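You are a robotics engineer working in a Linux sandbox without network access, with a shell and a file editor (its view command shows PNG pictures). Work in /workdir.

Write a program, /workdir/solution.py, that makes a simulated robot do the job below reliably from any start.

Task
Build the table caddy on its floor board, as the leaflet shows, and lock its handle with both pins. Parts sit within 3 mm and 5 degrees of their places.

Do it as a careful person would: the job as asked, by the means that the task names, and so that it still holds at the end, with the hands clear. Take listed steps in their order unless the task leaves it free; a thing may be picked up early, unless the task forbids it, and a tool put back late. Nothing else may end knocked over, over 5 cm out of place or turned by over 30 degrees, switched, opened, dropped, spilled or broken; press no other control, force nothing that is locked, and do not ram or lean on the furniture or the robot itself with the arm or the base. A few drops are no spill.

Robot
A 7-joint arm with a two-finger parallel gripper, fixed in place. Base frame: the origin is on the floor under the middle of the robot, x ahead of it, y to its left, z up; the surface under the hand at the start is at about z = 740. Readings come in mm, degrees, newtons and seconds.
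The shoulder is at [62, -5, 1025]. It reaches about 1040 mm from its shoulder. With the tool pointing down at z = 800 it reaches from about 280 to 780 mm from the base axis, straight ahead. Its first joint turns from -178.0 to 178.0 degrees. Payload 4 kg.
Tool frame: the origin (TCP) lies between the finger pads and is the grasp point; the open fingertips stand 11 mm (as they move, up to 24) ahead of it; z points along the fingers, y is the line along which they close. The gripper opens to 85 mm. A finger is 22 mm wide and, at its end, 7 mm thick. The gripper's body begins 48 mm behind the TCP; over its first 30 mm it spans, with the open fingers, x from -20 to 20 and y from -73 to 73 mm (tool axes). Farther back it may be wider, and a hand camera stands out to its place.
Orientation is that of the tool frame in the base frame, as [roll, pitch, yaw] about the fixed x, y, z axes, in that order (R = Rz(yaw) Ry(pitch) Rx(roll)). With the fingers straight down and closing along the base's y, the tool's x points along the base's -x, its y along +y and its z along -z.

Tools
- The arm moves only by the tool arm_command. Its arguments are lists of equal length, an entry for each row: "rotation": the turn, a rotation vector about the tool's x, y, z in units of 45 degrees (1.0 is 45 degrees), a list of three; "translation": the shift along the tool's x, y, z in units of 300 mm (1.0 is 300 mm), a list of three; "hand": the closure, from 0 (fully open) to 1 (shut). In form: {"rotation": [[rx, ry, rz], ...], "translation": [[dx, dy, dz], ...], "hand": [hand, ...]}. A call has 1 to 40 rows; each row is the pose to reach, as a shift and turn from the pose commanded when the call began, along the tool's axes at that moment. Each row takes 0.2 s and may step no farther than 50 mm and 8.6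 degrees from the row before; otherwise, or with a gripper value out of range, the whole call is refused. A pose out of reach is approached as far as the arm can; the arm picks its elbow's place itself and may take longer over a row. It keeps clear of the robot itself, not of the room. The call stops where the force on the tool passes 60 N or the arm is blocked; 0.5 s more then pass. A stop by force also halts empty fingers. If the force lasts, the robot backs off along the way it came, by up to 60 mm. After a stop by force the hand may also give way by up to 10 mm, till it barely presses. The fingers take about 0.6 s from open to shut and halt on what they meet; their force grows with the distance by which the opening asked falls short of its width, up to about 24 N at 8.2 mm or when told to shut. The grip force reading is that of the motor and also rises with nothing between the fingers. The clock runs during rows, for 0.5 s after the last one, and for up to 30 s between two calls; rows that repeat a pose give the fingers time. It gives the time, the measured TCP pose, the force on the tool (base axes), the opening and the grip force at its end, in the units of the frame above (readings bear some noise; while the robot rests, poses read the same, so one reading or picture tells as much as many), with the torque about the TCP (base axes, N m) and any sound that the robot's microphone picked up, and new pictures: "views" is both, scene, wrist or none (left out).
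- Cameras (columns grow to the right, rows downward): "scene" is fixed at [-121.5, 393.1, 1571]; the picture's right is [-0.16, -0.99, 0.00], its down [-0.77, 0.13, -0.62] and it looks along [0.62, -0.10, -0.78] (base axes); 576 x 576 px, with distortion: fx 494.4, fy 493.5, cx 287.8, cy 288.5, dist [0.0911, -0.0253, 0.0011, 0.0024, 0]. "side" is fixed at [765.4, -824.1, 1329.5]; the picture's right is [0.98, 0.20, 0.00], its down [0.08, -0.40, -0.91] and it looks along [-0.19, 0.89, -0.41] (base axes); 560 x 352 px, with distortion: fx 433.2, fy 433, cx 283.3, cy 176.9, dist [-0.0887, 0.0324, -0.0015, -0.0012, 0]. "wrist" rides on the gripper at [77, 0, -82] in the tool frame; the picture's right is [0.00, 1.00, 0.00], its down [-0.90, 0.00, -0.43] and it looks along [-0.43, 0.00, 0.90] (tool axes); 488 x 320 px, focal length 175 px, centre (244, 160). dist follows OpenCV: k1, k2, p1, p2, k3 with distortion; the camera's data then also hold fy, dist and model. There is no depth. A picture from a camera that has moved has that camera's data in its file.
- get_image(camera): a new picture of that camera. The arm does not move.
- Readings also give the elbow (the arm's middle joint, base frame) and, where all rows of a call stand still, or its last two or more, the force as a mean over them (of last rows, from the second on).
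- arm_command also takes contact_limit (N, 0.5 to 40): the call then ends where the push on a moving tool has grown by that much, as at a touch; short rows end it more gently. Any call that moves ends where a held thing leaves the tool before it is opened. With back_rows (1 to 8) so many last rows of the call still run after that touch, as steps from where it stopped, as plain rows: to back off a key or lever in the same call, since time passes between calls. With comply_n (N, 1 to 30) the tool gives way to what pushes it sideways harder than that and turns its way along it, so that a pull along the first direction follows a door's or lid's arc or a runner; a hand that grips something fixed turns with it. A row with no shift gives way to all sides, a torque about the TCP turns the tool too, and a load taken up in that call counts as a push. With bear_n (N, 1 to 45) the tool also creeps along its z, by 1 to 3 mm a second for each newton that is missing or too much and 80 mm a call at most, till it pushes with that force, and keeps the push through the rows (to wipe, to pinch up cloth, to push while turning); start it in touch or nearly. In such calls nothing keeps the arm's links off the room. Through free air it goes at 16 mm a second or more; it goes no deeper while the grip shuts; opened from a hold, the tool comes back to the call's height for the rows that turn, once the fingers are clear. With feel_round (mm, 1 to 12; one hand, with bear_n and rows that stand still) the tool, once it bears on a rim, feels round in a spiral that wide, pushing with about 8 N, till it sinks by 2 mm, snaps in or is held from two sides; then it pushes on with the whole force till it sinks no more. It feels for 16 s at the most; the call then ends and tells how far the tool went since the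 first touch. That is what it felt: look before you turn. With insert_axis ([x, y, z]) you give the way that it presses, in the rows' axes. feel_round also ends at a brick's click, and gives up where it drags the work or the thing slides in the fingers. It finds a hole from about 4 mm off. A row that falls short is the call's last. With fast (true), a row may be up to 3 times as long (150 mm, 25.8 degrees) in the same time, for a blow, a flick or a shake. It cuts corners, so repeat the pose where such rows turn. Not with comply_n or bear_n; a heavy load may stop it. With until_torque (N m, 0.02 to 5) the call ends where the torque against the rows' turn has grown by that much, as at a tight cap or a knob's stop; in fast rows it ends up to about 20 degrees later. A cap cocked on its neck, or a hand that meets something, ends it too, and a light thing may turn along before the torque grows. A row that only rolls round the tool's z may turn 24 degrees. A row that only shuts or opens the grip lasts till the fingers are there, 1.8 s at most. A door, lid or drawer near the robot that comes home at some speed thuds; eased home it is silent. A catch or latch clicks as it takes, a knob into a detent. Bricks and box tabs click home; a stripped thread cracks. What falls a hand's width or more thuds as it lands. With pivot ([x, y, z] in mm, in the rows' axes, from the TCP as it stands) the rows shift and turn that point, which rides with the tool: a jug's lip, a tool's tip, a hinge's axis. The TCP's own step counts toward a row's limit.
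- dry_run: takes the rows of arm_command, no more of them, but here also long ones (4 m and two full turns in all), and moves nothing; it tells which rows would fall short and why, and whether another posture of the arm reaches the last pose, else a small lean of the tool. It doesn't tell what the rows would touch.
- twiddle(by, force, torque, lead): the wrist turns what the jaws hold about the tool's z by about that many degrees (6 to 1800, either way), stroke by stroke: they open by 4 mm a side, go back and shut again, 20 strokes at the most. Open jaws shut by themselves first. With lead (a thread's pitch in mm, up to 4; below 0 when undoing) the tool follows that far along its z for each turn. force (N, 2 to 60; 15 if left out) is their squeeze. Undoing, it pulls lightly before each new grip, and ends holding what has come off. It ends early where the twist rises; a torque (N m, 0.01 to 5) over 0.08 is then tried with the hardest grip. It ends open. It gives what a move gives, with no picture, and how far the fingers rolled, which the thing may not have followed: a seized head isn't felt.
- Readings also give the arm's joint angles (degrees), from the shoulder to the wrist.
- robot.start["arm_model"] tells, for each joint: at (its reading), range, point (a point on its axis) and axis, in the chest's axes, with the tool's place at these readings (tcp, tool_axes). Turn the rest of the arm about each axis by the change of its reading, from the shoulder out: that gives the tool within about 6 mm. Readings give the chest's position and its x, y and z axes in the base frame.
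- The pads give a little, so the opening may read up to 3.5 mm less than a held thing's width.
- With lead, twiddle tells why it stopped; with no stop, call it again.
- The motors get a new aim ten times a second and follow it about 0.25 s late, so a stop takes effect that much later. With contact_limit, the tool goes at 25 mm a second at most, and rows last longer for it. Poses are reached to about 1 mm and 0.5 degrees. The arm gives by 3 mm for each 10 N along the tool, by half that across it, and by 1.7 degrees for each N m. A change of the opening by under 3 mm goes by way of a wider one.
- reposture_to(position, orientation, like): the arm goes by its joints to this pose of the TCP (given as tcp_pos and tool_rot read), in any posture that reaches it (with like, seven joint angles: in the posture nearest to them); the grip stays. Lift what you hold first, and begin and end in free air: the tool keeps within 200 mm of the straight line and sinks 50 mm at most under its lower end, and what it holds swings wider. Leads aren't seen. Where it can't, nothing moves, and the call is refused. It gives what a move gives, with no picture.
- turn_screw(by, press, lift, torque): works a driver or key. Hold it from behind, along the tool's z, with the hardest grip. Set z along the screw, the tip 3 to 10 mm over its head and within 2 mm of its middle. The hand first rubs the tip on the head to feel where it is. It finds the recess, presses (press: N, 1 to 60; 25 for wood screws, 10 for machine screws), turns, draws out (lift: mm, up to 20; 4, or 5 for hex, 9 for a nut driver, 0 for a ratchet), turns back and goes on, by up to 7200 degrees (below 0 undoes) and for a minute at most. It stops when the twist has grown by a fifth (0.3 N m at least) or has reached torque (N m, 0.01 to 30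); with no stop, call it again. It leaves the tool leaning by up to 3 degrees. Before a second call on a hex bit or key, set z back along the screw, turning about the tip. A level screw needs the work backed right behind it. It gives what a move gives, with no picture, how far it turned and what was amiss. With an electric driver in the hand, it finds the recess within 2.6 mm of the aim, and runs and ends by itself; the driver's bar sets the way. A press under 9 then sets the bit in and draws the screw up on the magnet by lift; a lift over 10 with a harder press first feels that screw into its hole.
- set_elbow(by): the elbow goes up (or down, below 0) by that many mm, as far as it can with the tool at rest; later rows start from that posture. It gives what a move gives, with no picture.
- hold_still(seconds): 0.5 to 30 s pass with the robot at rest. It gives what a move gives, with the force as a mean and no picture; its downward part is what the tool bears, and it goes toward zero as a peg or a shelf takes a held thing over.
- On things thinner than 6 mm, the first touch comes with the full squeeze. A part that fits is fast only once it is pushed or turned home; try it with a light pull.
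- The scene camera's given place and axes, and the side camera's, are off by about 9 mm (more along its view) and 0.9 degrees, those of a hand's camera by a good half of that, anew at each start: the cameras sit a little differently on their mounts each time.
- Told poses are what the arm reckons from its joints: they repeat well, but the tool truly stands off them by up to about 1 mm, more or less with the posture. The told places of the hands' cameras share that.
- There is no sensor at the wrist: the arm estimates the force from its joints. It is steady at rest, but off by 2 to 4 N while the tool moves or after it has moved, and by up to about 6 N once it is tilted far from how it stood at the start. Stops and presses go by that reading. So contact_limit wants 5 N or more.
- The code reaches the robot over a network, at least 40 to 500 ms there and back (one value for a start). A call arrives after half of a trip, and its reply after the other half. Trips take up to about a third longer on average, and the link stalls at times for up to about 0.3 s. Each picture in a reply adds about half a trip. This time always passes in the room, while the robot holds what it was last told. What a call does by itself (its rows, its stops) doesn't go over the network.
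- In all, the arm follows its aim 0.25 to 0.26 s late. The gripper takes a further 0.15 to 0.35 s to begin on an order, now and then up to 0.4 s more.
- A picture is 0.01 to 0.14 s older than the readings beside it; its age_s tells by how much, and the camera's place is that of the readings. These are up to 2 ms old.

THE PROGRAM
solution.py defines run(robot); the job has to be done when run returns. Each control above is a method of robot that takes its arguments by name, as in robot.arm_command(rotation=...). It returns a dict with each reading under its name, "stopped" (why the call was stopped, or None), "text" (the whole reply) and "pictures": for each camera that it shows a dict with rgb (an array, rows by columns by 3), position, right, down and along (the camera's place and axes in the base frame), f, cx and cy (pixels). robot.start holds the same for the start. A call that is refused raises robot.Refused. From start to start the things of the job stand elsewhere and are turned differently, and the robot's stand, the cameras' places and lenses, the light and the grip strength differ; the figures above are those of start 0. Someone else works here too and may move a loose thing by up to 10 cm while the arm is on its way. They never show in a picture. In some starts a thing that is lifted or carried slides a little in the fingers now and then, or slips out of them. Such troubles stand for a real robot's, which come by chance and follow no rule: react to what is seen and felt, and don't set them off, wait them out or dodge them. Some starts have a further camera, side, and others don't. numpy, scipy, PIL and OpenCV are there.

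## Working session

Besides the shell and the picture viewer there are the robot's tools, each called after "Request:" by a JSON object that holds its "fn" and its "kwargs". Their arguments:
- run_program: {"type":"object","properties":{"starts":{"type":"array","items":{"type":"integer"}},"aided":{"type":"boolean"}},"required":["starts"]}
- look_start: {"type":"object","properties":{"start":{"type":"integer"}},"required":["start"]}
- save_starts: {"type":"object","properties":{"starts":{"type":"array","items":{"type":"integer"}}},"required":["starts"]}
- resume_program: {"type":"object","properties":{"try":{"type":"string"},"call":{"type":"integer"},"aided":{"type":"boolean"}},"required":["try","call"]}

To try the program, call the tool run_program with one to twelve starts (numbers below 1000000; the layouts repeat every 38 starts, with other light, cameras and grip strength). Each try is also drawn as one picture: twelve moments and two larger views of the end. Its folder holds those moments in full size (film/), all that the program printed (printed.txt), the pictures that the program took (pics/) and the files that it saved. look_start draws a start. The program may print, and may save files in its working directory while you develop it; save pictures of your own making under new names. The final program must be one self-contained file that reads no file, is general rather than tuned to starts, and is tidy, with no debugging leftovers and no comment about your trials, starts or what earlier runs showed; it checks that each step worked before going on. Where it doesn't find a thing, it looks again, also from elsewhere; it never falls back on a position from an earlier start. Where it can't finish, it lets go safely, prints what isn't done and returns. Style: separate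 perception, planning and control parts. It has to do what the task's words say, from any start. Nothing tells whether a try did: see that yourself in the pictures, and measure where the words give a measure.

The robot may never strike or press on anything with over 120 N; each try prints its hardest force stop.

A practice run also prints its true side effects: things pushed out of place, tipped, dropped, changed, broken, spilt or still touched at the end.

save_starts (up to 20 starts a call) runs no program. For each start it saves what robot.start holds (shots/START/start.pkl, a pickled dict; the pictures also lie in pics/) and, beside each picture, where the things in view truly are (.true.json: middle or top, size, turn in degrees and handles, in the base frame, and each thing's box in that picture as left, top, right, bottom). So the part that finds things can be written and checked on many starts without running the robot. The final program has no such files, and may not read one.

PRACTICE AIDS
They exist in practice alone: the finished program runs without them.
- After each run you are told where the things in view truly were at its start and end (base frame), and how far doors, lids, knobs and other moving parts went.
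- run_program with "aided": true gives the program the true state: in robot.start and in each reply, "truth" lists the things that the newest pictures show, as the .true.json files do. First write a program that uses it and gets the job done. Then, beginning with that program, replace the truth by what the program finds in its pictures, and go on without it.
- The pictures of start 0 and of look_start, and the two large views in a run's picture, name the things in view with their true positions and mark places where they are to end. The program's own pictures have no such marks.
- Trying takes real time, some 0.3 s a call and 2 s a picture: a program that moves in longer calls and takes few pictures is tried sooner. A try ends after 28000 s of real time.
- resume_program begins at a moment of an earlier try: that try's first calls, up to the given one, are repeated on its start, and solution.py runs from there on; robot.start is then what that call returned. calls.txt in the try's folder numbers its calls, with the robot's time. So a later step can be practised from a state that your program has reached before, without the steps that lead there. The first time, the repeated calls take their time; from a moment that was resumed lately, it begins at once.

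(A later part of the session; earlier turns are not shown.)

```bash
cd /workdir && cat src/d_scene.py
```

```text
Sighting = collections.namedtuple("Sighting", "merit share frame parent")
Hold = collections.namedtuple("Hold", "seen slid unclear")

GROUNDS = (0, 9, 16)    # the table, a parts board and the floor board
ON_TABLE = spread((9, 9, 0.2), (0.03, 0.03, 3))
AT_REST = spread((1.5, 1.5, 0.7), (0.08, 0.08, 0.4))
HELD = spread((0.6, 0.4, 0.8), (0.3, 0.6, 0.3))    # of a held part: y between the pads, z downward
PIN_HELD = spread((0.6, 0.4, 0.25), (0.3, 0.6, 0.3))
EDGE_ON = spread((0.1, 0.4, 0.1), (0.3, 0.05, 0.3))    # where the pictures don't show how it hangs between the pads
THREADED = spread((0.6, 0.4, 0.3), (0.3, 1.0, 0.3))    # of the held bar about a hole that it runs through
SLID = spread((3, 0.4, 6), (0.3, 4, 0.3))
PIN_SLID = spread((0.6, 0.4, 6), (0.3, 0.8, 0.3))  # a pin is too small to show more than how low it hangs
SLIDES = [(0, 0), (12, 0), (12, 8), (12, -8), (22, 0), *((5, side * swing) for swing in (16, 28, 42) for side in (1, -1))]
LEAST_SLIDE = 3.2
MOST_DOUBT = 0.65       # of the sideways place of a held part's lower end
PLAY = {END_BOARD: spread((0.15, 0.15, 0.1), (0.4, 0.1, 0.2)), RAIL: spread((0.3, 0.2, 0.1), (0.5, 0.05, 0.1)),
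        DIVIDER: spread((0.3, 0.2, 0.1), (0.5, 0.1, 0.2)), BAR: spread((1.0, 0.3, 0.3), (0.5, 0.1, 0.1)),
        PIN: spread(0.3, 1.0)}                      # of a part in its holder or its seat
DRAGGED = spread((9, 0.7, 0.01), (0.01, 0.01, 0.5))    # of the caddy while the bar is pushed into it
RACKING = spread(0.01, (1.5, 0.01, 0.01))          # of an end board while the handle bar is pushed through it


def resting_turns(shape):
    """The ways in which a loose part can lie, apart from turns about the vertical."""
    slat = (X * 90, X * 0, X * 180)
    return [turn(way) for way in {END_BOARD: slat[:1], RAIL: slat, DIVIDER: slat, BAR: slat[1:2], PIN: (X * 90, Y * 90)}[shape]]


def resting_pose(shape, rotation, ground, spot=(0, 0)):
    """The pose of a shape that is turned so and rests on the ground with its middle over a spot."""
    middle = rotation @ shape.middle
    return pose((spot[0] - middle[0], spot[1] - middle[1], ground - (shape.corners @ rotation[2]).min()), rotation)


def tipped(local, angle):
    """The pose of a part on a parts board, tipped toward one of its faces."""
    foot = np.append(local[:2, 3], 8)
    return pose(foot, turn(np.cross(Z, local[:3, 1]) * angle)) @ pose(-foot) @ local


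def tipped_bar(x):
    """The pose in which the bar hangs in the end boards with its middle at this place along the floor board."""
    hole = np.array([np.sign(x) * SLOT_X, 0, HOLE_Z])
    droop = 5 * np.sign(x - hole[0]) if abs(x) > 35 and abs(x - hole[0]) > 8 else 0
    return pose(hole, turn(Y * droop)) @ pose((x - hole[0]) * X)


def flipped_poses(shape, frame):
    """A pose turned about the shape's long axis or end for end, through its middle."""
    turns = [shape.long_axis * angle for angle in (90, 180, 25, -25)] + [Y * 180] * (shape in (END_BOARD, PIN))
    return [frame @ pose(shape.middle, turn(vector)) @ pose(-shape.middle) for vector in turns]


def is_level(frame):
    return np.abs(frame[2, :3]).max() > 0.9998


def loose_play(frame):
    """The spread of a loose part's pose; a level one stays level."""
    upright = np.abs(frame[2, :3]) > 0.9
    return spread(np.where(upright, 0.3, 1.5), np.where(upright, 2.0, 0.15)) if is_level(frame) else spread(1.5, 1.0)


def lying_poses(shape):
    """Poses of a part that lies on the table or on one of the boards."""
    return [resting_pose(shape, rotation, TABLE_Z + ground) for rotation in resting_turns(shape) for ground in GROUNDS]


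class Scene:
    """What is known of the things on the table and of the cameras."""

    def __init__(self, start, hand):
        self.hand = hand
        self.grip = Body("grip", None, parent=self.hand)      # takes up whatever a held part has slid
        self.floor = Body("floor board", FLOOR)
        self.leaflet = Body("leaflet", LEAFLET)
        self.bar = Body("handle bar", BAR)
        self.kits = {name: Body(name, shape) for name, shape in KITS.items()}
        self.parts = {name: Body(name, shape, local, self.kits[kit]) for name, (shape, kit, local) in PARTS.items()}
        self.parts[self.bar.name] = self.bar
        self.placed = set()
        self.empty_spots = []       # where the fingers have closed on nothing
        self.mounts = {name: Body(name, None) for name in start["pictures"]}
        self.usual = {}

    def things(self):
        bodies = [self.floor, self.leaflet, *self.kits.values(), *self.parts.values()]
        return [body for body in bodies if body.lineage()[-1] in self.placed or self.hand in body.lineage()]

    def family(self, head):
        return [head] + [part for part in self.parts.values() if head in part.lineage()[1:]]

    def in_hand(self, part):
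        return inverse(self.hand.pose) @ part.pose

    def view(self, name, picture, robot_boxes):
        view = View(name, picture, self.mounts[name], robot_boxes)
        self.usual.setdefault(name, usual_colour(view))
        return view

    def support(self, views, bodies):
        return edge_support(views, bodies, self.things())

    def confirmed(self, views, bodies, share=0.6):
        """Whether the pictures together show these bodies where they are thought to be, or one of them clearly does."""
        shares, tried = np.transpose([self.support([view], bodies) for view in views])
        return shares @ tried >= share * tried.sum() >= share * 12 or np.any((shares > 0.88) & (tried >= 40))

    def fit(self, views, tracked, freedom, search=False):
        """Fits some bodies; the fixed cameras give a little, as the arm's told pose is a little off."""
        slack = {view.slack: spread(0.15, 0.03) if view.name == "wrist" else spread(1.0, 0.04) for view in views}
        return fit_edges(views, tracked, self.things(), {**slack, **freedom}, search)

    def half_threaded(self):
        """Whether the handle bar hangs in just one end board."""
        return self.bar.parent is self.floor and abs(self.bar.local[0, 3]) > 25

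    def play(self, part):
        """The spread of a part's pose in its holder or seat. A half threaded bar can pivot about its hole."""
        if part is self.bar and self.half_threaded():
            sway = 0.5 + abs(abs(part.local[0, 3]) - SLOT_X) / 30
            return spread((3, sway, sway), (0.7, 2, 2))
        return PLAY[part.shape]

    def follow_up(self, body, views, bar_shifted=False):
        """Corrects the pose of a thing at rest, and of what it sits in. Returns whether it is there."""
        root, things, bar = body.lineage()[-1], self.things(), self.bar
        family = self.family(root)
        saved = [member.local for member in family]
        for looseness in (1, 4):
            for member in family[1:]:
                member.local = member.anchor
            own = AT_REST * looseness
            if root in self.parts.values():
                own = loose_play(root.pose) if root.shape is PIN and looseness == 1 else spread(1.5, 1.0) * looseness
            if looseness > 1:
                search_edges(views, family, things, {root: own})
            for member in family[1:] if root is self.floor else []:
                if member is bar and (bar_shifted or self.half_threaded()):
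                    search_edges(views, [bar], things, {bar: self.play(bar) + 2 * np.eye(6)[0]})
                elif member.shape is END_BOARD and bar.parent is self.grip:
                    search_edges(views, [member], things, {member: RACKING})
            freedom = {root: own, **{member: self.play(member) for member in family[1:]}}
            self.fit(views, family, freedom)
            if bar in family[1:] and self.family(bar) == [bar] and self.read_bar_shift(views):
                self.fit(views, family, freedom)
            covered = len(self.family(body)) > 1 and self.support(views, [body])[1] < 12    # what sits in it will do
            if (covered or self.confirmed(views, [body], 0.7)) and self.confirmed(views, family, 0.72):
                if bar in family[1:]:
                    bar.anchor = shifted(bar.anchor, (bar.local - bar.anchor)[0, 3] * X)
                return True
            for member, local in zip(family, saved):
                member.local = local
        return False

    def follow_drag(self, views):
        """Corrects the pose of the caddy that the bar may have taken along. Returns how far it has gone."""
        before = self.floor.pose
        search_edges(views, self.family(self.floor), self.things(), {self.floor: DRAGGED})
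        if not self.follow_up(self.floor, views):
            self.floor.put(before)
            if not self.follow_up(self.floor, views):
                return np.inf
        return gap(before, self.floor.pose)[0]

    def hang(self, part, drop=0.0, swing=0.0, pivot=None):
        """Puts a held part back at its anchor in the hand, or so much lower and swung.

        The grip's z points downward, and its origin is the TCP unless another pivot is given.
        """
        down = -self.hand.pose[2, :3]
        origin = (0, 0, 0) if pivot is None else apply(inverse(self.hand.pose), pivot)
        self.grip.local = pose(origin, turn(Y * np.degrees(np.arctan2(down[0], down[2]))))
        part.parent = self.grip
        part.local = pose(drop * Z, turn(Y * swing)) @ inverse(self.grip.local) @ part.anchor

    def bearings(self):
        """The middles of those holes in the end boards that the bar runs through."""
        holes = apply(self.floor.pose, [(x, 0, HOLE_Z) for x in (-SLOT_X, SLOT_X)])
        along, across, up = apply(inverse(self.bar.pose), holes).T
        return holes[(np.abs(along) < 118) & (np.hypot(across, up) < 6)]

    def follow_hold(self, part, views, refine=True):
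        """Corrects where a part sits in the fingers.

        Tells whether it is seen there, whether it has slid, and whether the pictures leave its swing unclear.
        """
        bearings = self.bearings() if part is self.bar else []
        if len(bearings):
            self.hang(part, pivot=bearings.mean(0))
            self.fit(views, [part], {self.grip: THREADED / len(bearings) ** 2})
            return Hold(self.confirmed(views, [part], 0.5), False, False)
        best, change, doubt, before = 0.0, np.eye(4), 0.0, (self.grip.local, part.local)
        length = self.hand.pose[2, 3] - apply(part.pose, part.shape.corners)[:, 2].min()
        for drop, swing in SLIDES[:1 if part.shape is PIN else None]:
            self.hang(part, drop, swing)
            left = self.fit(views, [part], {self.grip: PIN_SLID if part.shape is PIN else SLID}, search=True)
            shares, tried = np.transpose([self.support([view], [part]) for view in views])
            weights = np.minimum(tried, 30)
            merit = shares @ weights / max(weights.sum(), 12) - 0.06 * bool(drop or swing)
            if merit > max(best, 0.5):
                best, change = merit, in_pad_plane(self.in_hand(part) @ inverse(part.anchor))
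                doubt = np.radians(left[self.grip][4]) * length
            if best > 0.84:
                break
        corners, unclear = apply(part.anchor, part.shape.corners), doubt > MOST_DOUBT and part.shape is not PIN
        slid = np.linalg.norm(apply(change, corners) - corners, axis=1).max() > LEAST_SLIDE + 4 * doubt * unclear
        if slid:
            part.anchor = change @ part.anchor
        if slid or refine:
            self.hang(part)
            self.fit(views, [part], {self.grip: PIN_HELD if part.shape is PIN else EDGE_ON if unclear else HELD})
        else:
            self.grip.local, part.local = before
        return Hold(best > 0, slid, unclear)

    def seats(self, shape):
        """The leaflet's places for a shape, as (parent, pose in it)."""
        return [(self.bar if shape is PIN else self.floor, local) for local in SEATS[shape]]

    def holders(self, shape, leaning=False):
        """The places on the parts boards that hold a shape upright, as (parent, pose in it, depth).

        A slat also stands on end in any slot that takes it. With `leaning`, the ways to lean there are listed too.
        """
        places = [(kit, local, HOLDER_DEPTH[shape], 6 * (shape is END_BOARD)) for own, kit, local in PARTS.values() if own is shape]
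        if shape in (RAIL, DIVIDER):
            places += [(kit, foot @ pose(shape.high[0] * Z, turn(Y * angle)), depth, lean)
                       for kit, foot, depth, lean in STANDS for angle in (90, -90)]
        return [(self.kits[kit], tipped(local, angle), depth) for kit, local, depth, lean in places
                for angle in {0, lean * leaning, -lean * leaning}]

    def vacant(self, frame, part):
        """Whether no other part stands where this one would be."""
        others = Boxes.join(other.boxes() for other in self.things() if other is not part and other in self.parts.values())
        return part.shape.boxes.grown(-1.5).moved(frame).clearance(others) > 0

    def find(self, body, views, centre, radius):
        """Searches the pictures for a thing and whatever sits in it. Returns whether it was found."""
        before, family, is_part = body.pose, self.family(body), body in self.parts.values()
        body.put(before)
        self.placed.discard(body)
        masks = {view: edge_mask(view, self.things()) for view in views}
        evidence = Evidence(views, self.things(), body.shape, self.usual) if is_part else None

        def tried_out(colour, frame, parent=None):
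            body.put(frame)
            everything = self.things() + family
            freedom = ON_TABLE if not is_part else spread(2, 3) if parent else spread(5, 4)
            fit_edges(views, family, everything, {body: freedom}, search=True, reaches=(2.5, 1.5))
            shares, tried = np.transpose([edge_support([view], family, everything, masks) for view in views])
            share, sunk = shares @ tried / max(tried.sum(), 1), self.sunk(body) if is_part else 0
            sound = share > (0.7 if parent else 0.55) and tried.sum() >= 20
            if is_part:
                colour = evidence.covered(body.middle()[None], body.pose[None, :3, :3])[0]
                witnesses = {view if view.name == "wrist" else view.name for view, count in zip(views, shares * tried) if count > 8}
                sound = sound and len(witnesses) > 1 and colour > -0.1 and sunk < 20 * (share - 0.5) and self.borne(body)
            misses = sum(np.linalg.norm(spot - body.middle()) < 20 for spot in self.empty_spots)
            merit = share + 0.3 * colour + 0.04 * bool(parent) - 0.01 * sunk - 0.12 * misses - (not sound)
            return Sighting(merit, share * sound, body.pose, parent)

        def best_of(sightings):
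            return sorted(sightings, key=lambda sighting: -sighting.merit)[:3]

        seeds = lying_poses(body.shape) if is_part else [flat(0, 0, TABLE_Z - body.shape.low[2])]
        guesses = self.by_colour(body, views, seeds, centre, radius)
        guesses += [(0, *place) for place in (self.landings(body, before) if is_part else [])]
        best = best_of(tried_out(*guess) for guess in guesses)
        if is_part and (body.shape is PIN or not best or best[0].share < 0.9):
            best = best_of(best + [tried_out(0, frame) for frame in search_poses(evidence, centre, radius, 14)])
            for sighting in [sighting for sighting in best if sighting.parent is None]:
                best += [tried_out(0, frame) for frame in flipped_poses(body.shape, sighting.frame)]
        best = [sighting for sighting in best_of(best) if sighting.merit > 0.55]
        body.put(*((best[0].frame, best[0].parent) if best else (before,)))
        if best:
            self.placed.add(body)
            if body is self.bar:
                self.read_bar_roll(views)
            if body.shape is PIN and not body.parent:
                self.level(body, views)
        return bool(best)

    def level(self, part, views):
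        """Sets a small part square on the table or a board, if the pictures allow that."""
        free, share = part.pose, self.support(views, [part])[0]
        upright = np.abs(free[2, :3]).argmax()
        up = free[:3, upright] * np.sign(free[2, upright])
        rotation = turn(np.degrees(np.cross(up, Z))) @ free[:3, :3]
        frame = min((resting_pose(part.shape, rotation, TABLE_Z + ground + 0.3, part.middle()) for ground in GROUNDS),
                    key=lambda frame: gap(frame, free)[0])
        if up[2] > 0.97 and gap(frame, free)[0] < 5:
            part.put(frame)
            self.fit(views, [part], {part: loose_play(frame)})
            part.put(part.pose if self.support(views, [part])[0] > share - 0.1 else free)

    def review(self, views):
        """Looks for what a falling part may have knocked aside. What shows nowhere else is taken to be covered up."""
        for body in self.things():
            share, tried = self.support(views, [body])
            if share < 0.62 and tried > 40 and body is not self.leaflet and self.hand not in body.lineage():
                if not self.follow_up(body, views):
                    state = body.local, body.anchor, body.parent
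                    if not self.find(body, views, body.middle(), 160):
                        body.local, body.anchor, body.parent = state
                        self.placed.add(body)

    def landings(self, part, before):
        """Where a lost part may sit, as (pose, parent): in a holder, in a seat, or straight under where it was."""
        sockets = [place[:2] for place in self.holders(part.shape, leaning=True)
                   if np.linalg.norm((place[0].pose @ place[1] - before)[:2, 3]) < 120]
        sockets += self.seats(part.shape)
        if part is self.bar and np.linalg.norm((inverse(self.floor.pose) @ before)[1:3, 3] - (0, HOLE_Z)) < 25:
            sockets += [(self.floor, tipped_bar(x)) for x in range(-200, 201, 16)]
        places = [(parent.pose @ local, parent) for parent, local in sockets
                  if parent in self.things() and (part is self.bar or self.vacant(parent.pose @ local, part))]
        others = Boxes.join([TABLE] + [thing.boxes() for thing in self.things()])
        falls = (shifted(before, -drop * Z) for drop in range(0, 500, 3))
        return places + [(next((frame for frame in falls if part.shape.boxes.moved(frame).clearance(others) < 1), before), None)]

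    def sunk(self, part):
        """How deep a part seems to be in the table or in another thing."""
        others = Boxes.join([TABLE] + [thing.boxes() for thing in self.things() if part not in thing.lineage()])
        return max(0.0, -part.boxes().clearance(others))

    def borne(self, part):
        """Whether a part is over the table, and on it or on a thing that can bear it."""
        others = [thing.boxes() for thing in self.things() if thing is not self.leaflet and part not in thing.lineage()]
        place = apply(inverse(self.leaflet.pose), part.middle()[None])
        over_table = self.leaflet not in self.placed or TABLE_TOP.distance_to(place * (1, 1, 0))[0] < 30
        return over_table and part.boxes().clearance(Boxes.join([TABLE] + others)) < 12

    def by_colour(self, body, views, seeds, centre, radius):
        """The likeliest places where a thing lies in one of the seed poses, as (how well the colours fit, pose)."""
        members = [(member.shape, inverse(body.pose) @ member.pose) for member in self.family(body)
                   if member.shape.wood != "board" and (member is body or member.shape is not PIN)]
        covers = Boxes.join(thing.boxes() for thing in self.things()
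                            if thing.shape.wood != "board" and (thing is not self.floor or body.shape.wood == "orange"))
        headings = bearing(centre) + np.array([-160, -20]) if body is self.leaflet else (0, 360)    # it faces the robot
        proposals = [proposal for seed in seeds if members
                     for proposal in propose(views, self.usual, members, seed, centre, radius, covers, 6, headings)]
        chosen = []
        for colour, frame in sorted(proposals, key=lambda proposal: -proposal[0]):
            alike = [np.linalg.norm(apply(frame, body.shape.middle) - apply(other, body.shape.middle)) < 25
                     for _, other in chosen]
            if colour > 0.25 and sum(alike) < 5:
                chosen.append((colour, frame))
        return chosen[:10]

    def locate(self, body, views, centre, radius):
        """Confirms a thing where it was, else finds it or what it sits in elsewhere. Returns whether it is known."""
        root = body.lineage()[-1]
        if root in self.placed and self.follow_up(body, views, bar_shifted=True):
            return True
        if root is not body and not (root in self.placed and self.follow_up(root, views)):
            return self.find(root, views, centre, radius) and self.follow_up(body, views)
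        return self.find(body, views, centre, radius)

    def hole_darkness(self, views, axis, shifts):
        """How dark the bar is where pin holes along an axis would be, for each of some shifts along its length.

        Returns the darkness and the sharpness of each sight of a hole, the latter 0 where it is hidden.
        """
        solids, sights = solids_of(thing for thing in self.things() if thing is not self.bar), []
        for view, end, side in itertools.product(views, (-1, 1), (-1, 1)):
            ring = np.array([0 * X, end * 8 * X, -end * 8 * X, 5.8 * np.cross(X, axis), -5.8 * np.cross(X, axis)])
            spots = apply(self.bar.pose, np.outer(end * PIN_X + shifts, X)[:, None] + ring + side * 8.1 * axis)
            sight = view.pose[:3, 3] - spots[len(shifts) // 2, 0]
            sharpness = view.focal[0] * (side * self.bar.pose[:3, :3] @ axis) @ sight / (sight @ sight)
            if sharpness > 0.1:
                seen = view.sees(spots.reshape(-1, 3), solids).reshape(len(shifts), -1)
                seen[:, 3:] &= sharpness > 0.4
                level = np.log(lookup(view.image, view.project(spots)[0]).mean(2) + 4)
                telling = seen[:, 0] & seen[:, 1] & (seen.sum(1) > 2)
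                darkness = np.where(seen, level, np.inf)[:, 1:].min(1) - level[:, 0]
                sights.append((np.where(telling, darkness, 0), telling * sharpness))
        return np.reshape(sights, (-1, 2, len(shifts))).transpose(1, 0, 2)

    def read_bar_roll(self, views):
        """Turns the model of the bar by a quarter if its holes show in the other pair of faces."""
        means = []
        for axis in (Z, Y):
            darkness, sharpness = self.hole_darkness(views, axis, np.zeros(1))
            means.append(np.average(darkness, weights=sharpness ** 2) if sharpness.any() else 0.15)
        if means[1] > means[0]:
            self.bar.put(self.bar.pose @ pose(rotation=turn(X * 90)), self.bar.parent)

    def read_bar_shift(self, views):
        """Moves the model of the bar along its length, if its ends and holes clearly show elsewhere.

        Returns whether they do.
        """
        bar, local, shifts, outlines = self.bar, self.bar.local, np.arange(-44.0, 45.0), []
        darkness = np.convolve(self.hole_darkness(views, Z, shifts)[0].clip(0, 0.8).sum(0), np.ones(5) / 5, "same")
        for shift in shifts[::2]:
            bar.local = local @ pose(shift * X)
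            share, tried = self.support(views, [bar])
            outlines.append((share - 0.75) * tried)
        merits = np.interp(shifts, shifts[::2], outlines) + 8 * np.minimum(darkness, 1)
        elsewhere = merits.max() > merits[np.abs(shifts) < 2.5].max() + 4
        bar.local = local @ pose(elsewhere * shifts[merits.argmax()] * X)
        return elsewhere

    def mount_spread(self, name):
        return spread(5, 0.6) if name == "wrist" else spread(12, 1.0)

    def floor_guesses(self, views, centre, radius):
        """Poses at which the colours suggest the floor board, well apart from each other and the likeliest first."""
        seed, guesses = flat(0, 0, TABLE_Z - FLOOR.low[2]), []
        for _, frame in propose(views, self.usual, [(FLOOR, np.eye(4))], seed, centre, radius, Boxes.join([]), 40):
            if all(gap(frame, other)[0] > 80 for other in guesses):
                guesses.append(frame)
        return guesses[:4]

    def align_cameras(self, views, around):
        """A first correction of each camera's place, from the floor board. Returns whether the board was found.

        If it was not, it is left at its likeliest place.
        """
        wrist_views, wrist = [view for view in views if view.name == "wrist"], self.mounts["wrist"]
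        floor, misses = [self.floor], []
        for guess in self.floor_guesses(views, around, 450):
            self.floor.put(self.floor_guesses(wrist_views, guess[:3, 3], 60)[0])
            fit_edges(wrist_views, floor, floor, {self.floor: ON_TABLE, wrist: self.mount_spread("wrist")}, True)
            shares = [edge_support([view], floor, floor)[0] for view in wrist_views]
            if min(shares) > 0.7:
                break
            misses.append((sum(shares), self.floor.pose))
            wrist.local = np.eye(4)
        else:
            self.floor.put(max(misses, key=lambda miss: miss[0])[1])
            return False
        self.placed.add(self.floor)
        for name, mount in self.mounts.items():
            own = [view for view in views if view.name == name]
            if mount is not wrist and own:
                fit_edges(own, floor, floor, {mount: self.mount_spread(name)}, True)
        return True

    def calibrate(self, views):
        """Fits all that was found and the cameras' mounts to all these pictures together."""
        things = self.things()
        for name, mount in self.mounts.items():
            own = [view for view in views if view.name == name]
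            if name != "wrist" and own:
                fit_edges(own, things, things, {mount: self.mount_spread(name) / 2}, True)
        freedom = {body: spread(3, 2) if body is self.bar else ON_TABLE for body in things if body.parent is None}
        freedom.update({mount: self.mount_spread(name) for name, mount in self.mounts.items()})
        freedom.update({view.slack: spread(0.35, 0.04) for view in views if view.name == "wrist"})
        fit_edges(views, things, things, freedom, reaches=(4, 2.5, 1.5, 1.3))
```

```bash
cd /workdir && sed -n 1,260p src/e_plan.py
```

```text
# ======================================================================================
# Planning
# ======================================================================================

POINTING_DOWN = turn(X * 180)
FINGER_ROOMS = (10.0, 6.0, 3.5, 2.0)     # on each side of a part before the fingers close, the widest that fits
# How a part can stand on a narrow side with nothing round it: its turn about y, and the cost of that risk.
NARROW_STANDS = {END_BOARD: (110.3, 1.0), RAIL: (90, 2.0), DIVIDER: (90, 0.8), BAR: (90, 1.0)}
LEAST_ROOM = 0.35
SAG = 25.0                          # allowed for under a carried part, in case it slides
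EMPTY_STEP, LOADED_STEP = 38.0, 28.0     # the longest shift of a row through free air
PALM_ROOM = Boxes.span((-28, 28), (-24, 24), (-70, -40))


class Reach:
    """What the arm can reach with its elbow up."""

    def __init__(self, start):
        model = start["arm_model"]
        points = np.array(model["point"]) + start["chest position"]
        self.shoulder = np.append(points[0, :2], points[1, 2])
        self.upper_arm = np.linalg.norm(points[3] - points[1])
        self.forearm = np.linalg.norm(points[5] - points[3])
        self.length = self.upper_arm + self.forearm - 15
        self.hand = np.linalg.norm(np.add(model["tcp"], start["chest position"]) - points[5])

    def joints(self, tools):
        """Places of the wrist and the elbow for an array of tool poses."""
        wrist = tools[:, :3, 3] - self.hand * tools[:, :3, 2]
        length = np.linalg.norm(wrist - self.shoulder, axis=1, keepdims=True)
        outward = (wrist - self.shoulder) / length
        along = (self.upper_arm ** 2 - self.forearm ** 2 + length ** 2) / (2 * length)
        rise = np.sqrt(np.maximum(self.upper_arm ** 2 - along ** 2, 0))
        return wrist, self.shoulder + along * outward + rise * unit(Z - outward * outward[:, 2:])

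    def posture(self, tools):
        """For each tool pose, the room left to the arm's limits (mm; a degree counts 3) and the last joint's angle."""
        wrist, elbow = self.joints(tools)
        fingers, forearm, offset = tools[:, :3, 2], unit(wrist - elbow), wrist - self.shoulder
        hinge = unit(np.cross(forearm, fingers))
        bend = np.degrees(np.arccos(np.clip(np.sum(forearm * fingers, axis=1), -1, 1)))
        twist = np.degrees(np.arccos(np.clip(np.sum(hinge * unit(np.cross(Z, offset)), axis=1), -1, 1)))
        roll = np.degrees(np.arctan2(np.sum(tools[:, :3, 0] * hinge, axis=1),
                                     np.sum(tools[:, :3, 0] * np.cross(fingers, hinge), axis=1)))
        length = np.linalg.norm(offset, axis=1)
        room = np.min([self.length - length, length - 300, 3 * (112 - bend), 3 * (bend - 18),
                       3 * (135 - twist), np.linalg.norm(offset[:, :2], axis=1) - 230], axis=0)
        return room, roll

    def judge(self, tools):
        """The same, with the last joint's limit counted in."""
        room, roll = self.posture(tools)
        return np.minimum(room, 3 * (166 - np.abs(roll))), roll

    def follows(self, start, path, roll=None):
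        """Whether the arm can follow a path from a pose at which its last joint stands at `roll`."""
        rooms, rolls = self.posture(np.concatenate([start[None], path]))
        rolls = np.unwrap(rolls, period=360)
        if roll is not None:
            rolls += 360 * round((roll - rolls[0]) / 360)
        return (np.abs(rolls).max() <= max(168, abs(rolls[0]) + 1, abs(rolls[-1]) + 1) and abs(rolls[-1]) <= 180
                and rooms.min() >= min(-6, rooms[0] - 3, rooms[-1] - 3))

    def forearm_boxes(self, tools):
        return Boxes.join(Boxes.beam(wrist, elbow, Z, 55, 65, 45) for wrist, elbow in zip(*self.joints(tools)))

    def azimuth(self, point):
        return bearing(point[:2] - self.shoulder[:2])

    def polar(self, radius, azimuth, z):
        return np.append(self.shoulder[:2], z) + turn(Z * azimuth) @ X * radius


class Grasp:
    """A pose of the tool in a part's frame, with the part's width there and how poor a hold it is.

    In a rough grasp the pads meet edges, not faces, so the part may turn as they close.
    """

    def __init__(self, shape, tool, width, cost=0.0, rough=False):
        self.tool, self.width, self.cost, self.rough = tool, width, cost, rough
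        between = np.linspace(-40, fingertip(width), 30)[:, None, None] * Z + np.array([-14, 0, 14])[:, None] * X
        between = between.reshape(-1, 3)
        deepest = between[shape.boxes.distance_to(apply(tool, between)) < 1.5, 2].min(initial=10)
        self.standoff = max(42.0, fingertip(width) - deepest + 14)    # how far back the fingertips are clear of it

    def holds(self, width):
        """Whether shut fingers that stand this far apart have the part."""
        return width > 3 if self.rough else abs(width - self.width) < 2.3


# Where a shape can be held: closing axis, width, points between the pads, how far the fingertips pass them, cost.
GRIP_SITES = {
    END_BOARD: [(Y, 12, [(0, 0, 134), (0, 0, 112)], 16, 0.0), (X, 40, [(0, 0, 136)], 13, 0.4)],
    RAIL: [(Y, 8, [(x, 0, 5) for x in (-38, -20, 20, 38)], 13, 0.0),
           (Y, 8, [(x, 0, 9) for x in (-22, 22)], 7, 0.3), (Z, 36, [(x, 0, 0) for x in (-60, -22, 22, 60)], 10, 0.4)],
    DIVIDER: [(Y, 8, [(x, 0, 7) for x in (-22, 0, 22)], 10, 0.0), (Z, 36, [(x, 0, 0) for x in (-20, 0, 20)], 10, 0.4)],
    BAR: [(axis, 16, [(x, 0, 0) for x in (-75, -56, -38, -22, 22, 38, 56, 75)], 10, 0.0) for axis in (Y, Z)],
    PIN: [(X, 15.8, [(0, y, 19) for y in (0, -8.5, 8.5, -11, 11)], 14, 0.0), (X, 15.8, [(0, 0, 23)], 3, 1.5),
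          (Y, 7.8, [(0, 0, 19)], 13, 0.3), (Y, 7.8, [(0, 0, 23)], 3, 1.8)],
}


@functools.cache
def grasps_of(shape):
    """All the ways to hold a shape, among them those that keep the fingers off whatever it lies on."""
    volume = shape.boxes.half.prod(1)
    balance = volume @ shape.boxes.centre / volume.sum()
    weight = 8 * volume.sum() * 6e-6
    grasps = []
    for axis, width, points, depth, site_cost in GRIP_SITES[shape]:
        tip, fingers, palm = fingertip(width), finger_boxes(width + 1), palm_boxes(width)
        pad = np.stack(np.meshgrid(np.arange(-10, 11, 2), [0], tip - np.arange(1, 37, 2)), axis=-1).reshape(-1, 3)
        for point, angle in itertools.product(points, np.arange(0, 360, 7.5 if shape is END_BOARD else 15)):
            approach = turn(axis * angle) @ np.roll(axis, 1)
            deep = pose(point + approach * (depth - tip), np.column_stack([np.cross(axis, approach), axis, approach]))
            tools = [deep]
            for ground in np.array([1, -1, 1, -1])[:, None] * np.repeat([np.roll(axis, 1), np.roll(axis, 2)], 2, axis=0):
                excess = (apply(deep, fingers.corners()) @ ground).max() - (shape.corners @ ground).max() + 1.2
                if excess > 0 and ground @ approach > -0.01:
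                    tools.append(shifted(deep, -excess * ground))
            for tool in tools:
                touching = np.all([shape.boxes.distance_to(apply(tool, pad + side * (width / 2 - 0.4) * Y)) < 0.01
                                   for side in (-1, 1)], axis=0)
                if touching.sum() < 14 or fingers.moved(tool).clearance(shape.boxes) < 0.2:
                    continue
                contact = apply(tool, pad[touching])
                radius = np.linalg.norm(contact - contact.mean(0), axis=1).mean()
                cost = site_cost + 12 / touching.sum() + weight * np.linalg.norm(contact.mean(0) - balance) / radius / 25
                for hand in (tool, tool @ flat(0, 0, 0, 180)):
                    if Boxes.join([palm, PALM_ROOM]).moved(hand).clearance(shape.boxes) > 0.5:
                        grasps.append(Grasp(shape, hand, width, cost))
    return grasps


def pinches_of(part):
    """Rough grasps of a loose part, with the fingertips level however it leans."""
    shape, frame = part.shape, part.pose
    skin = np.linspace(shape.edges[:, 0], shape.edges[:, 1], 60).reshape(-1, 3)
    across, grasps = unit(np.cross(Z + 0.01 * X, frame[:3, :3] @ shape.long_axis)), []
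    for closing, tilt in itertools.product((across, np.cross(across, Z)), (0, 15, -15, 30, -30, 45, -45)):
        approach = turn(closing * tilt) @ -Z
        axes = inverse(frame) @ pose(part.middle(), np.column_stack([np.cross(closing, approach), closing, approach]))
        points = apply(inverse(axes), skin)
        for site in np.arange(-80, 81, 8):
            band = points[np.abs(points[:, 0] - site) < 10]
            if len(band) == 0 or abs(band[:, 0].mean() - site) > 7 or not 7 < np.ptp(band[:, 1]) < 64:
                continue
            left, right = band[:, 1].min(), band[:, 1].max()
            contact = max(band[np.abs(band[:, 1] - side) < 0.5, 2].min() for side in (left, right))
            width = round(right - left)
            for depth, yaw in itertools.product((3.5, 6, 11), (0, 180)):
                tool = axes @ flat(site, (left + right) / 2, contact + depth - fingertip(width), yaw)
                if hand_boxes(width + 3).moved(tool).clearance(shape.boxes) > 0.2:
                    grasps.append(Grasp(shape, tool, width, abs(site) / 60 + 6 / depth, rough=True))
    return grasps


class Station:
    """A place where a part can rest, and the straight way by which it gets there or leaves.

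    `depth` of the way's `run` lies inside a socket. The part starts on it tipped by the rotation vector `lean`.
    """

    def __init__(self, local, parent=None, way_in=-Z, depth=0.0, run=None, cost=0.0, lean=(0, 0, 0)):
        self.local, self.parent, self.cost = local, parent, cost
        self.local_way, self.depth, self.lean = way_in, depth, lean
        self.run = depth + 22 if run is None else run

    @property
    def frame(self):
        return self.parent.pose if self.parent else np.eye(4)

    @property
    def pose(self):
        return self.frame @ self.local

    @property
    def way_in(self):
        return self.frame[:3, :3] @ self.local_way

    def short_of(self, distance):
        tipped = turn(np.multiply(self.lean, np.clip((distance - 6) / 10, 0, 1)))
        return self.frame @ pose(self.local[:3, 3] - distance * tipped @ self.local_way, tipped @ self.local[:3, :3])

    def twins(self, shape):
        return [Station(self.local @ twin, self.parent, self.local_way, self.depth, self.run, self.cost, self.lean)
                for twin in shape.twins]


def tool_coordinates(tool):
    """Position, swing away from pointing down, and turn about the vertical: six numbers that blend well."""
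    axis = np.cross(-Z, tool[:3, 2])
    swing = unit(axis) * np.degrees(np.arctan2(np.linalg.norm(axis), -tool[2, 2]))
    return np.array([*tool[:3, 3], *swing[:2], bearing(turn(-swing) @ tool[:3, 0])])


def tool_poses(coordinates):
    """The tool poses for rows of these six numbers."""
    coordinates = np.asarray(coordinates)
    tools = np.tile(np.eye(4), (len(coordinates), 1, 1))
    tools[:, :3, 3] = coordinates[:, :3]
    tools[:, :3, :3] = turn(coordinates[:, 3:] * (1, 1, 0)) @ turn(coordinates[:, 3:] * Z) @ POINTING_DOWN
    return tools


def smooth_path(waypoints, step, turn_step=7.5):
    """Tool poses, one for each row, through waypoints in tool coordinates, eased at the ends and corners.

    `step` is the longest shift of a row: one number, or one for each leg.
    """
    waypoints = np.array(waypoints)
    legs = np.diff(waypoints, axis=0)
    rows = np.maximum(np.linalg.norm(legs[:, :3], axis=1) / step,
                      (np.linalg.norm(legs[:, 3:5], axis=1) + np.abs(legs[:, 5])) / turn_step)
    stamps = np.append(0, np.cumsum(rows + 1e-6))
    times = np.linspace(0, stamps[-1], int(np.ceil(stamps[-1])) + 1)
    samples = np.column_stack([np.interp(times, stamps, column) for column in waypoints.T])
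    padded = np.vstack([samples[:1], samples, samples[-1:], samples[-1:]])
    return tool_poses((padded[:-2] + padded[1:-1] + padded[2:]) / 3)


def keeps_clear(boxes, sag, start, path, obstacles, margin):
    """Whether boxes that ride on the tool, `sag` lower, pass the obstacles with a margin that shrinks toward the ends."""
    def clearance(tool):
        return boxes.moved(shifted(tool, -sag * Z)).clearance(obstacles, margin + 2)

    ends = [(end, clearance(end) - 1.5) for end in (start, path[-1])]
    for tool in path[np.argsort(np.abs(np.arange(len(path)) - len(path) / 2))]:
        needed = min(margin, *(room + (margin + 2) * np.linalg.norm((tool - end)[:3, 3] * (0.006, 0.006, 0.001))
                               for end, room in ends))
        if clearance(tool) < needed:
            return False
    return True


class Planner:
    """Chooses grasps, resting places and paths that the arm reaches and that touch nothing."""

    def __init__(self, scene, reach):
        self.scene, self.reach = scene, reach
        self.failures = []          # tool poses at which a move has gone wrong
        self.laid_down = set()      # parts whose last move was from a pinch to a free spot

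    def fixtures(self):
        """The table and, once the leaflet is found, that and the furniture round it."""
        leaflet = self.scene.leaflet
        if leaflet not in self.scene.placed:
            return TABLE
        return Boxes.join([TABLE, leaflet.boxes().grown(10), SURROUNDINGS.moved(leaflet.pose)])

    def obstacles(self, without=None):
        bodies = [body for body in self.scene.things() if body not in (without, self.scene.leaflet)]
        return Boxes.join([self.fixtures()] + [body.boxes() for body in bodies])

    def arm_room(self, tool):
        """How far the arm is from its limits and the forearm from the things in the room, in mm."""
        return min(self.reach.judge(tool[None])[0][0], self.reach.forearm_boxes(tool[None]).clearance(self.obstacles()) + 25)

    def hand_room(self, tools, width, obstacles):
```

```bash
cd /workdir && sed -n 260,502p src/e_plan.py
```

```text
    def hand_room(self, tools, width, obstacles):
        """How well the hand clears the obstacles at these poses: 0 is not at all, 1 is enough, 3 is amply."""
        room = np.inf
        for boxes, enough in ((finger_boxes(width), 0.7), (palm_boxes(width), 5.0)):
            if room > LEAST_ROOM:
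                swept = Boxes.join(boxes.moved(tool) for tool in tools)
                room = min(room, swept.clearance(obstacles, 3 * enough) / enough)
        return room

    def opening(self, tool, grasp, obstacles):
        """The opening with which the fingers can come to a grasp or leave it, and the room that they have then."""
        tools = [tool @ pose(-distance * Z) for distance in np.linspace(0, grasp.standoff, 4)]
        for rank, side in enumerate(FINGER_ROOMS):
            room = self.hand_room(tools, grasp.width + 2 * side, obstacles)
            if room > 1:
                break
        return grasp.width + 2 * side, min(room, (3, 2, 1.3, 0.8)[rank])

    def costs(self, part, station, grasps):
        """What it costs to take or leave a part at a station with each grasp; infinite where it can't be done."""
        obstacles, holds = self.obstacles(part), np.array([grasp.tool for grasp in grasps])
        way = np.array([station.short_of(d) for d in np.linspace(0, station.run, 2 + int(station.run / 20))])
        tools, away, back = way[0] @ holds, way[-1] @ holds, way[0] @ holds
        back[:, :3, 3] -= np.array([[grasp.standoff] for grasp in grasps]) * tools[:, :3, 2]
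        margins, rolls = zip(*(self.reach.judge(t) for t in (tools, away, back)))
        margin = np.where(np.ptp(rolls, axis=0) < 90, np.min(np.add(margins, [[0], [0], [5]]), axis=0), -np.inf)
        tilt = np.degrees(np.arccos(np.clip(-tools[:, 2, 2], -1, 1)))
        failed = sum((np.abs(tools - tool)[:, :3] * (60, 60, 60, 1)).max((1, 2)) < 12 for tool in self.failures)
        extra = station.cost + tilt / 60 + 1.5 * np.maximum(0, 1 - margin / 45) ** 2 + 0.5 * failed ** 2
        costs = np.full(len(grasps), np.inf)
        for i in np.nonzero((margin > -5) & (tilt < 93) & (failed < 3))[0]:
            room = self.hand_room(way @ holds[i], grasps[i].width, obstacles)
            if room > LEAST_ROOM:
                room = min(room, self.opening(tools[i], grasps[i], obstacles)[1])
            if room > LEAST_ROOM and self.reach.forearm_boxes(np.array([tools[i], away[i]])).clearance(obstacles) > 15:
                blind = obstacles.hide(apply(away[i], HAND_CAMERA), station.pose[None, :3, 3] + Z)[0]
                costs[i] = extra[i] + 0.15 * (3 - room) + 4 * max(0, 1 - room) + 0.4 * blind
        return costs

    def cheapest(self, part, grasps, so_far, stations):
        """The best (cost, grasp, station), given what each grasp has cost so far."""
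        usable = np.nonzero(np.isfinite(so_far))[0]
        best = (np.inf, None, None)
        for station in stations if len(usable) else []:
            costs = so_far[usable] + self.costs(part, station, [grasps[i] for i in usable])
            if costs.min() < best[0]:
                best = (costs.min(), grasps[usable[costs.argmin()]], station)
        return best

    def source_of(self, part):
        """Where a part rests now, with the way by which it comes free."""
        if part.parent is None:
            return self.way_out(part)
        if part.shape is BAR:
            return Station(part.pose, run=0)
        return Station(part.pose, depth=SEAT_DEPTH[part.shape] if self.scene.floor in part.lineage() else
                       max(HOLDER_DEPTH[part.shape], STAND_DEPTH))

    def way_out(self, part):
        """A loose part's station: it is lifted straight, or first drawn out from under whatever would catch it."""
        frame = shifted(part.pose, (min(self.scene.sunk(part), 3) + 0.7) * Z)    # it may be measured a little too deep
        boxes, obstacles = part.shape.boxes.moved(frame), self.obstacles(part)
        heading = bearing(frame[:3, :3] @ part.shape.long_axis)
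        ways = [(22.0, Z)] + [(run, unit(turn(Z * (heading + yaw)) @ X + 0.2 * Z))
                              for run in (15.0, 30.0, 50.0, 80.0) for yaw in (0, 180, 90, 270, 45, 135, 225, 315)]

        def catch(run, way):
            steps = [way * length for length in np.arange(4, run, 4)] + [way * run + rise * Z for rise in range(0, 40, 4)]
            return -Boxes.join(boxes.moved(pose(step)) for step in steps).clearance(obstacles, 2)

        allowed = max(-boxes.clearance(obstacles), 0) + 1.5
        run, way = next((choice for choice in ways if catch(*choice) < allowed), ways[0])
        return Station(frame, way_in=-way, run=run)

    def taking(self, part, grasps=None):
        """The grasps of a part, all exact ones unless given, and what it costs to take it with each."""
        grasps = grasps or grasps_of(part.shape)
        return grasps, np.array([grasp.cost for grasp in grasps]) + self.costs(part, self.source_of(part), grasps)

    def next_move(self, parts, goals, grasp=None):
        """The (part, grasp, station) that fills the hardest of the goals, or else leads toward one by way of a rest.

        A goal is a list of stations that serve alike; `grasp` is given for a part that is in the hand already.
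        Returns None if there is no such move.
        """
        askew = [part for part in parts if part.shape is PIN and part.parent is None and not is_level(part.pose)]
        if askew:       # too small for its lean to be measured well, so it is laid flat first
            _, pinch, station = self.into_the_open(askew[0])
            if pinch:
                return askew[0], pinch, station
        ways = [(part, [grasp], np.zeros(1)) if grasp else (part, *self.taking(part)) for part in parts]
        goals = [[twin for station in goal for twin in station.twins(parts[0].shape)] for goal in goals]
        table = [[(*self.cheapest(*way, goal), way[0]) for way in ways] for goal in goals]
        pairings = [[row[i] for row, i in zip(table, order)] for order in itertools.permutations(range(len(ways)))]
        pairing = min(pairings, key=lambda moves: sum(min(move[0], 50) for move in moves))

        def options():
            yield sorted(pairing, key=lambda move: -move[0])
            yield sorted(sum(table, []), key=lambda move: move[0])
            yield ((*self.by_way_of_rest(*way, sum(goals, [])), way[0]) for way in ways)
            yield ((*self.into_the_open(part), part) for part in parts if part.parent is None)

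        return next(((part, grasp, station) for moves in options() for _, grasp, station, part in moves if grasp), None)

    def into_the_open(self, part):
        """The best way to pinch an awkwardly lying part and bring it to a free spot.

        If that has been done and has not helped, the part is set down aslant, so that it comes to lie on its face.
        """
        rotation = part.pose[:3, :3]
        hinge = unit((rotation @ part.shape.long_axis + 0.01 * rotation[:, 0]) * (1, 1, 0))
        rotations = [turn(hinge * lean) @ rotation for lean in ((30, -30) if part in self.laid_down else (0,))]
        return self.cheapest(part, *self.taking(part, pinches_of(part)), self.open_places(part, rotations))

    def by_way_of_rest(self, part, grasps, so_far, goals):
        """The best first move to a resting place from which one or two more grasps bring a part to a goal."""
        rests, every = self.rests(part), grasps_of(part.shape)
        if not rests:
            return np.inf, None, None
        holding = np.array([grasp.cost for grasp in every]) + 3
        at_rest = np.array([self.costs(part, rest, every) for rest in rests])
        finish = holding + np.min([self.costs(part, goal, every) for goal in goals], axis=0)
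        once = (at_rest + finish).min(1)
        twice = (at_rest + holding + (at_rest + once[:, None]).min(0)).min(1)
        for rest, onward in zip(rests, np.minimum(once, twice)):
            rest.cost += onward
        return self.cheapest(part, grasps, so_far, [rest for rest in rests if np.isfinite(rest.cost)])

    def free_spots(self, part, count):
        """Places on the table, among the things on it, that have most room around them."""
        things = [body for body in self.scene.things() if body is not part]
        outline = cv2.convexHull(Boxes.join(body.boxes() for body in things).corners()[:, :2].astype(np.float32))
        grid = np.array([self.reach.polar(radius, azimuth, TABLE_Z + 5) for radius in range(380, 640, 30)
                         for azimuth in range(-90, 135, 3)])
        grid = grid[[cv2.pointPolygonTest(outline, tuple(spot[:2]), True) > 15 for spot in grid]]
        lying = Boxes.join(body.boxes() for body in things)
        standing = Boxes.join(body.boxes() for body in things if body.shape.wood != "board")
        room, ground = lying.distance_to(grid), np.full(len(grid), TABLE_Z)
        for kit in self.scene.kits.values():
            inside = (kit.shape.high[:2] - np.abs(apply(inverse(kit.pose), grid)[:, :2])).min(1)
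            holders = Boxes.join([standing, kit.boxes().subset(slice(1, None))])
            on_board = np.minimum(inside + 15, holders.distance_to(grid + 9 * Z))
            room, ground = np.where(inside > 15, on_board, room), np.where(inside > 15, kit.pose[2, 3], ground)
        merit = np.minimum(room, 60) + 0.3 * np.minimum(standing.distance_to(grid + 60 * Z), 200)
        spots = []
        for _ in range(count):
            best = merit.argmax()
            spots.append((grid[best, :2], ground[best]))
            merit[np.linalg.norm(grid - grid[best], axis=1) < 110] = -np.inf
        return spots

    def open_places(self, part, rotations, cost=0.0):
        """Stations at free spots for a part that is turned in one of these ways, and then about the vertical."""
        others = Boxes.join(body.boxes() for body in self.scene.things() if body is not part)
        frames = [resting_pose(part.shape, turn(Z * yaw) @ rotation, ground, spot)
                  for spot, ground in self.free_spots(part, 3) for rotation in rotations for yaw in range(0, 360, 45)]
        return [Station(frame, cost=cost) for frame in frames
                if part.shape.boxes.moved(shifted(frame, 6 * Z)).clearance(others) > 5]

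    def rests(self, part):
        """Places where a part can be put down to take it in another grasp."""
        shape = part.shape
        rotations = [rotation @ twin[:3, :3] for rotation in resting_turns(shape)[:2] for twin in shape.twins]
        stations = self.open_places(part, list({tuple(np.round(turned[2]) + 0): turned for turned in rotations}.values()))
        if shape in NARROW_STANDS:
            angle, risk = NARROW_STANDS[shape]
            stations += self.open_places(part, [turn(Y * angle), turn(Y * -angle)], risk)
        for kit, local, depth in self.scene.holders(shape):
            if self.scene.vacant(kit.pose @ local, part):
                stations += Station(local, kit, depth=depth, cost=0.3 + 0.3 * (depth < 15)).twins(shape)
        return stations

    def display(self, tool, width, part, eye):
        """A tool pose a little over this one, turned so that a distant camera sees the held part from the side."""
        inward = unit((self.reach.shoulder - tool[:3, 3]) * (1, 1, 0))
        tools = np.array([pose(tool[:3, 3] + 70 * Z + way * inward, turn(Z * yaw) @ tool[:3, :3])
                          for way in (0, 60) for yaw in range(-90, 91, 15)])
        corners, merits = apply(self.scene.in_hand(part), part.shape.corners), []
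        for shown in tools:
            robot = Boxes.join([hand_boxes(width).moved(shown), self.reach.forearm_boxes(shown[None])])
            facing = abs(shown[:3, 1] @ unit(eye - shown[:3, 3]))
            in_sight = np.mean(~robot.hide(eye, apply(shown, corners)))
            merits.append(facing * in_sight - gap(shown, tool)[1] / 900 - (self.arm_room(shown) < 30))
        return tools[np.argmax(merits)]

    def route(self, start, goal, width, part=None, roll=None):
        """A free path between two tool poses, with `part` in the hand if given; None if there is none.

        Wide margins go before plain ways.
        """
        obstacles, movers = self.obstacles(part), [(hand_boxes(width), 0.0)]
        if part:
            movers += [(part.shape.boxes.moved(self.scene.in_hand(part)), sag) for sag in (0.0, SAG)]

        @functools.cache
        def paths(ways):
            found = []
            for waypoints in ways(tool_coordinates(start), tool_coordinates(goal), bool(part)):
                lengths = np.linalg.norm(np.diff(waypoints[:, :3], axis=0), axis=1)
                found.append(smooth_path(waypoints, np.clip(lengths / 4, 10, LOADED_STEP if part else EMPTY_STEP)))
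            return [path for path in found if self.reach.follows(start, path, roll)]

        for (margin, count), ways in itertools.product(((20, 3), (6, 2), (0, 2)), (self.plain_ways, self.winding_ways)):
            for path in paths(ways):
                if (self.reach.forearm_boxes(path[::2]).clearance(obstacles) > margin / 2
                        and all(keeps_clear(boxes, sag, start, path, obstacles, margin) for boxes, sag in movers[:count])):
                    return path
        return None

    def corner(self, end, height, inward):
        """A waypoint over the end of a path; where the arm lacks room, the hand points outward to make up for it."""
        outward = unit(end[:2] - self.reach.shoulder[:2])
        choices = [np.r_[end[:2] - inward * outward, height, end[3:5] + lean * outward[::-1] * (1, -1), end[5]]
                   for lean in (0, 8, 16, 24, 32)]
        tools, fixtures = tool_poses(choices), self.fixtures()
        spare = self.reach.length - np.linalg.norm(self.reach.joints(tools)[0] - self.reach.shoulder, axis=1)
        fits = (length > 12 and self.reach.forearm_boxes(tool[None]).clearance(fixtures) > 12 for tool, length in zip(tools, spare))
        return next(itertools.compress(choices, fits), choices[0])

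    def plain_ways(self, first, last, loaded):
        """Waypoints between two tool poses: straight, or lifted and drawn in toward the robot; the lowest first.

        A loaded hand goes rather up than toward the table's edge.
        """
        detours = [(0, 0), *itertools.product((25, 50, 80, 110, 140, 180, 220, 270, 320), (0, 50, 120))]
        for lift, inward in sorted(detours, key=lambda detour: detour[0] + (3.0 if loaded else 1.2) * detour[1]):
            height = max(min(first[2], last[2]) + lift, first[2], last[2])
            waypoints = np.array([first, *(self.corner(end, height, inward) for end in (first, last) if lift), last])
            for extra in (0, -360, 360):
                waypoints[len(waypoints) // 2:, 5] = first[5] + wrap(last[5] - first[5]) + extra
                yield waypoints

    def winding_ways(self, first, last, loaded):
        """Waypoints scattered about the straight way, the shortest way first."""
        random, ways = np.random.default_rng(0), []
        for extra in random.choice((0, 0, -360, 360), 600):
            last[5] = first[5] + wrap(last[5] - first[5]) + extra
            shares = np.sort(random.uniform(-0.3, 1.3, (2, 3)).clip(0, 1), axis=0)[:, [0, 0, 0, 1, 1, 2]]
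            vias = first + shares * (last - first) + random.normal(size=(2, 6)) * (80, 80, 0, 6, 6, 0) * random.uniform(0.3, 1.5)
            vias[:, 2] += random.uniform(0, 200) + random.uniform(0, 40, 2)
            if self.reach.posture(tool_poses(vias))[0].min() > 0:
                ways.append(np.array([first, *vias, last]))
        return sorted(ways, key=lambda way: np.linalg.norm(np.diff(way, axis=0), axis=1).sum())[:200]
```

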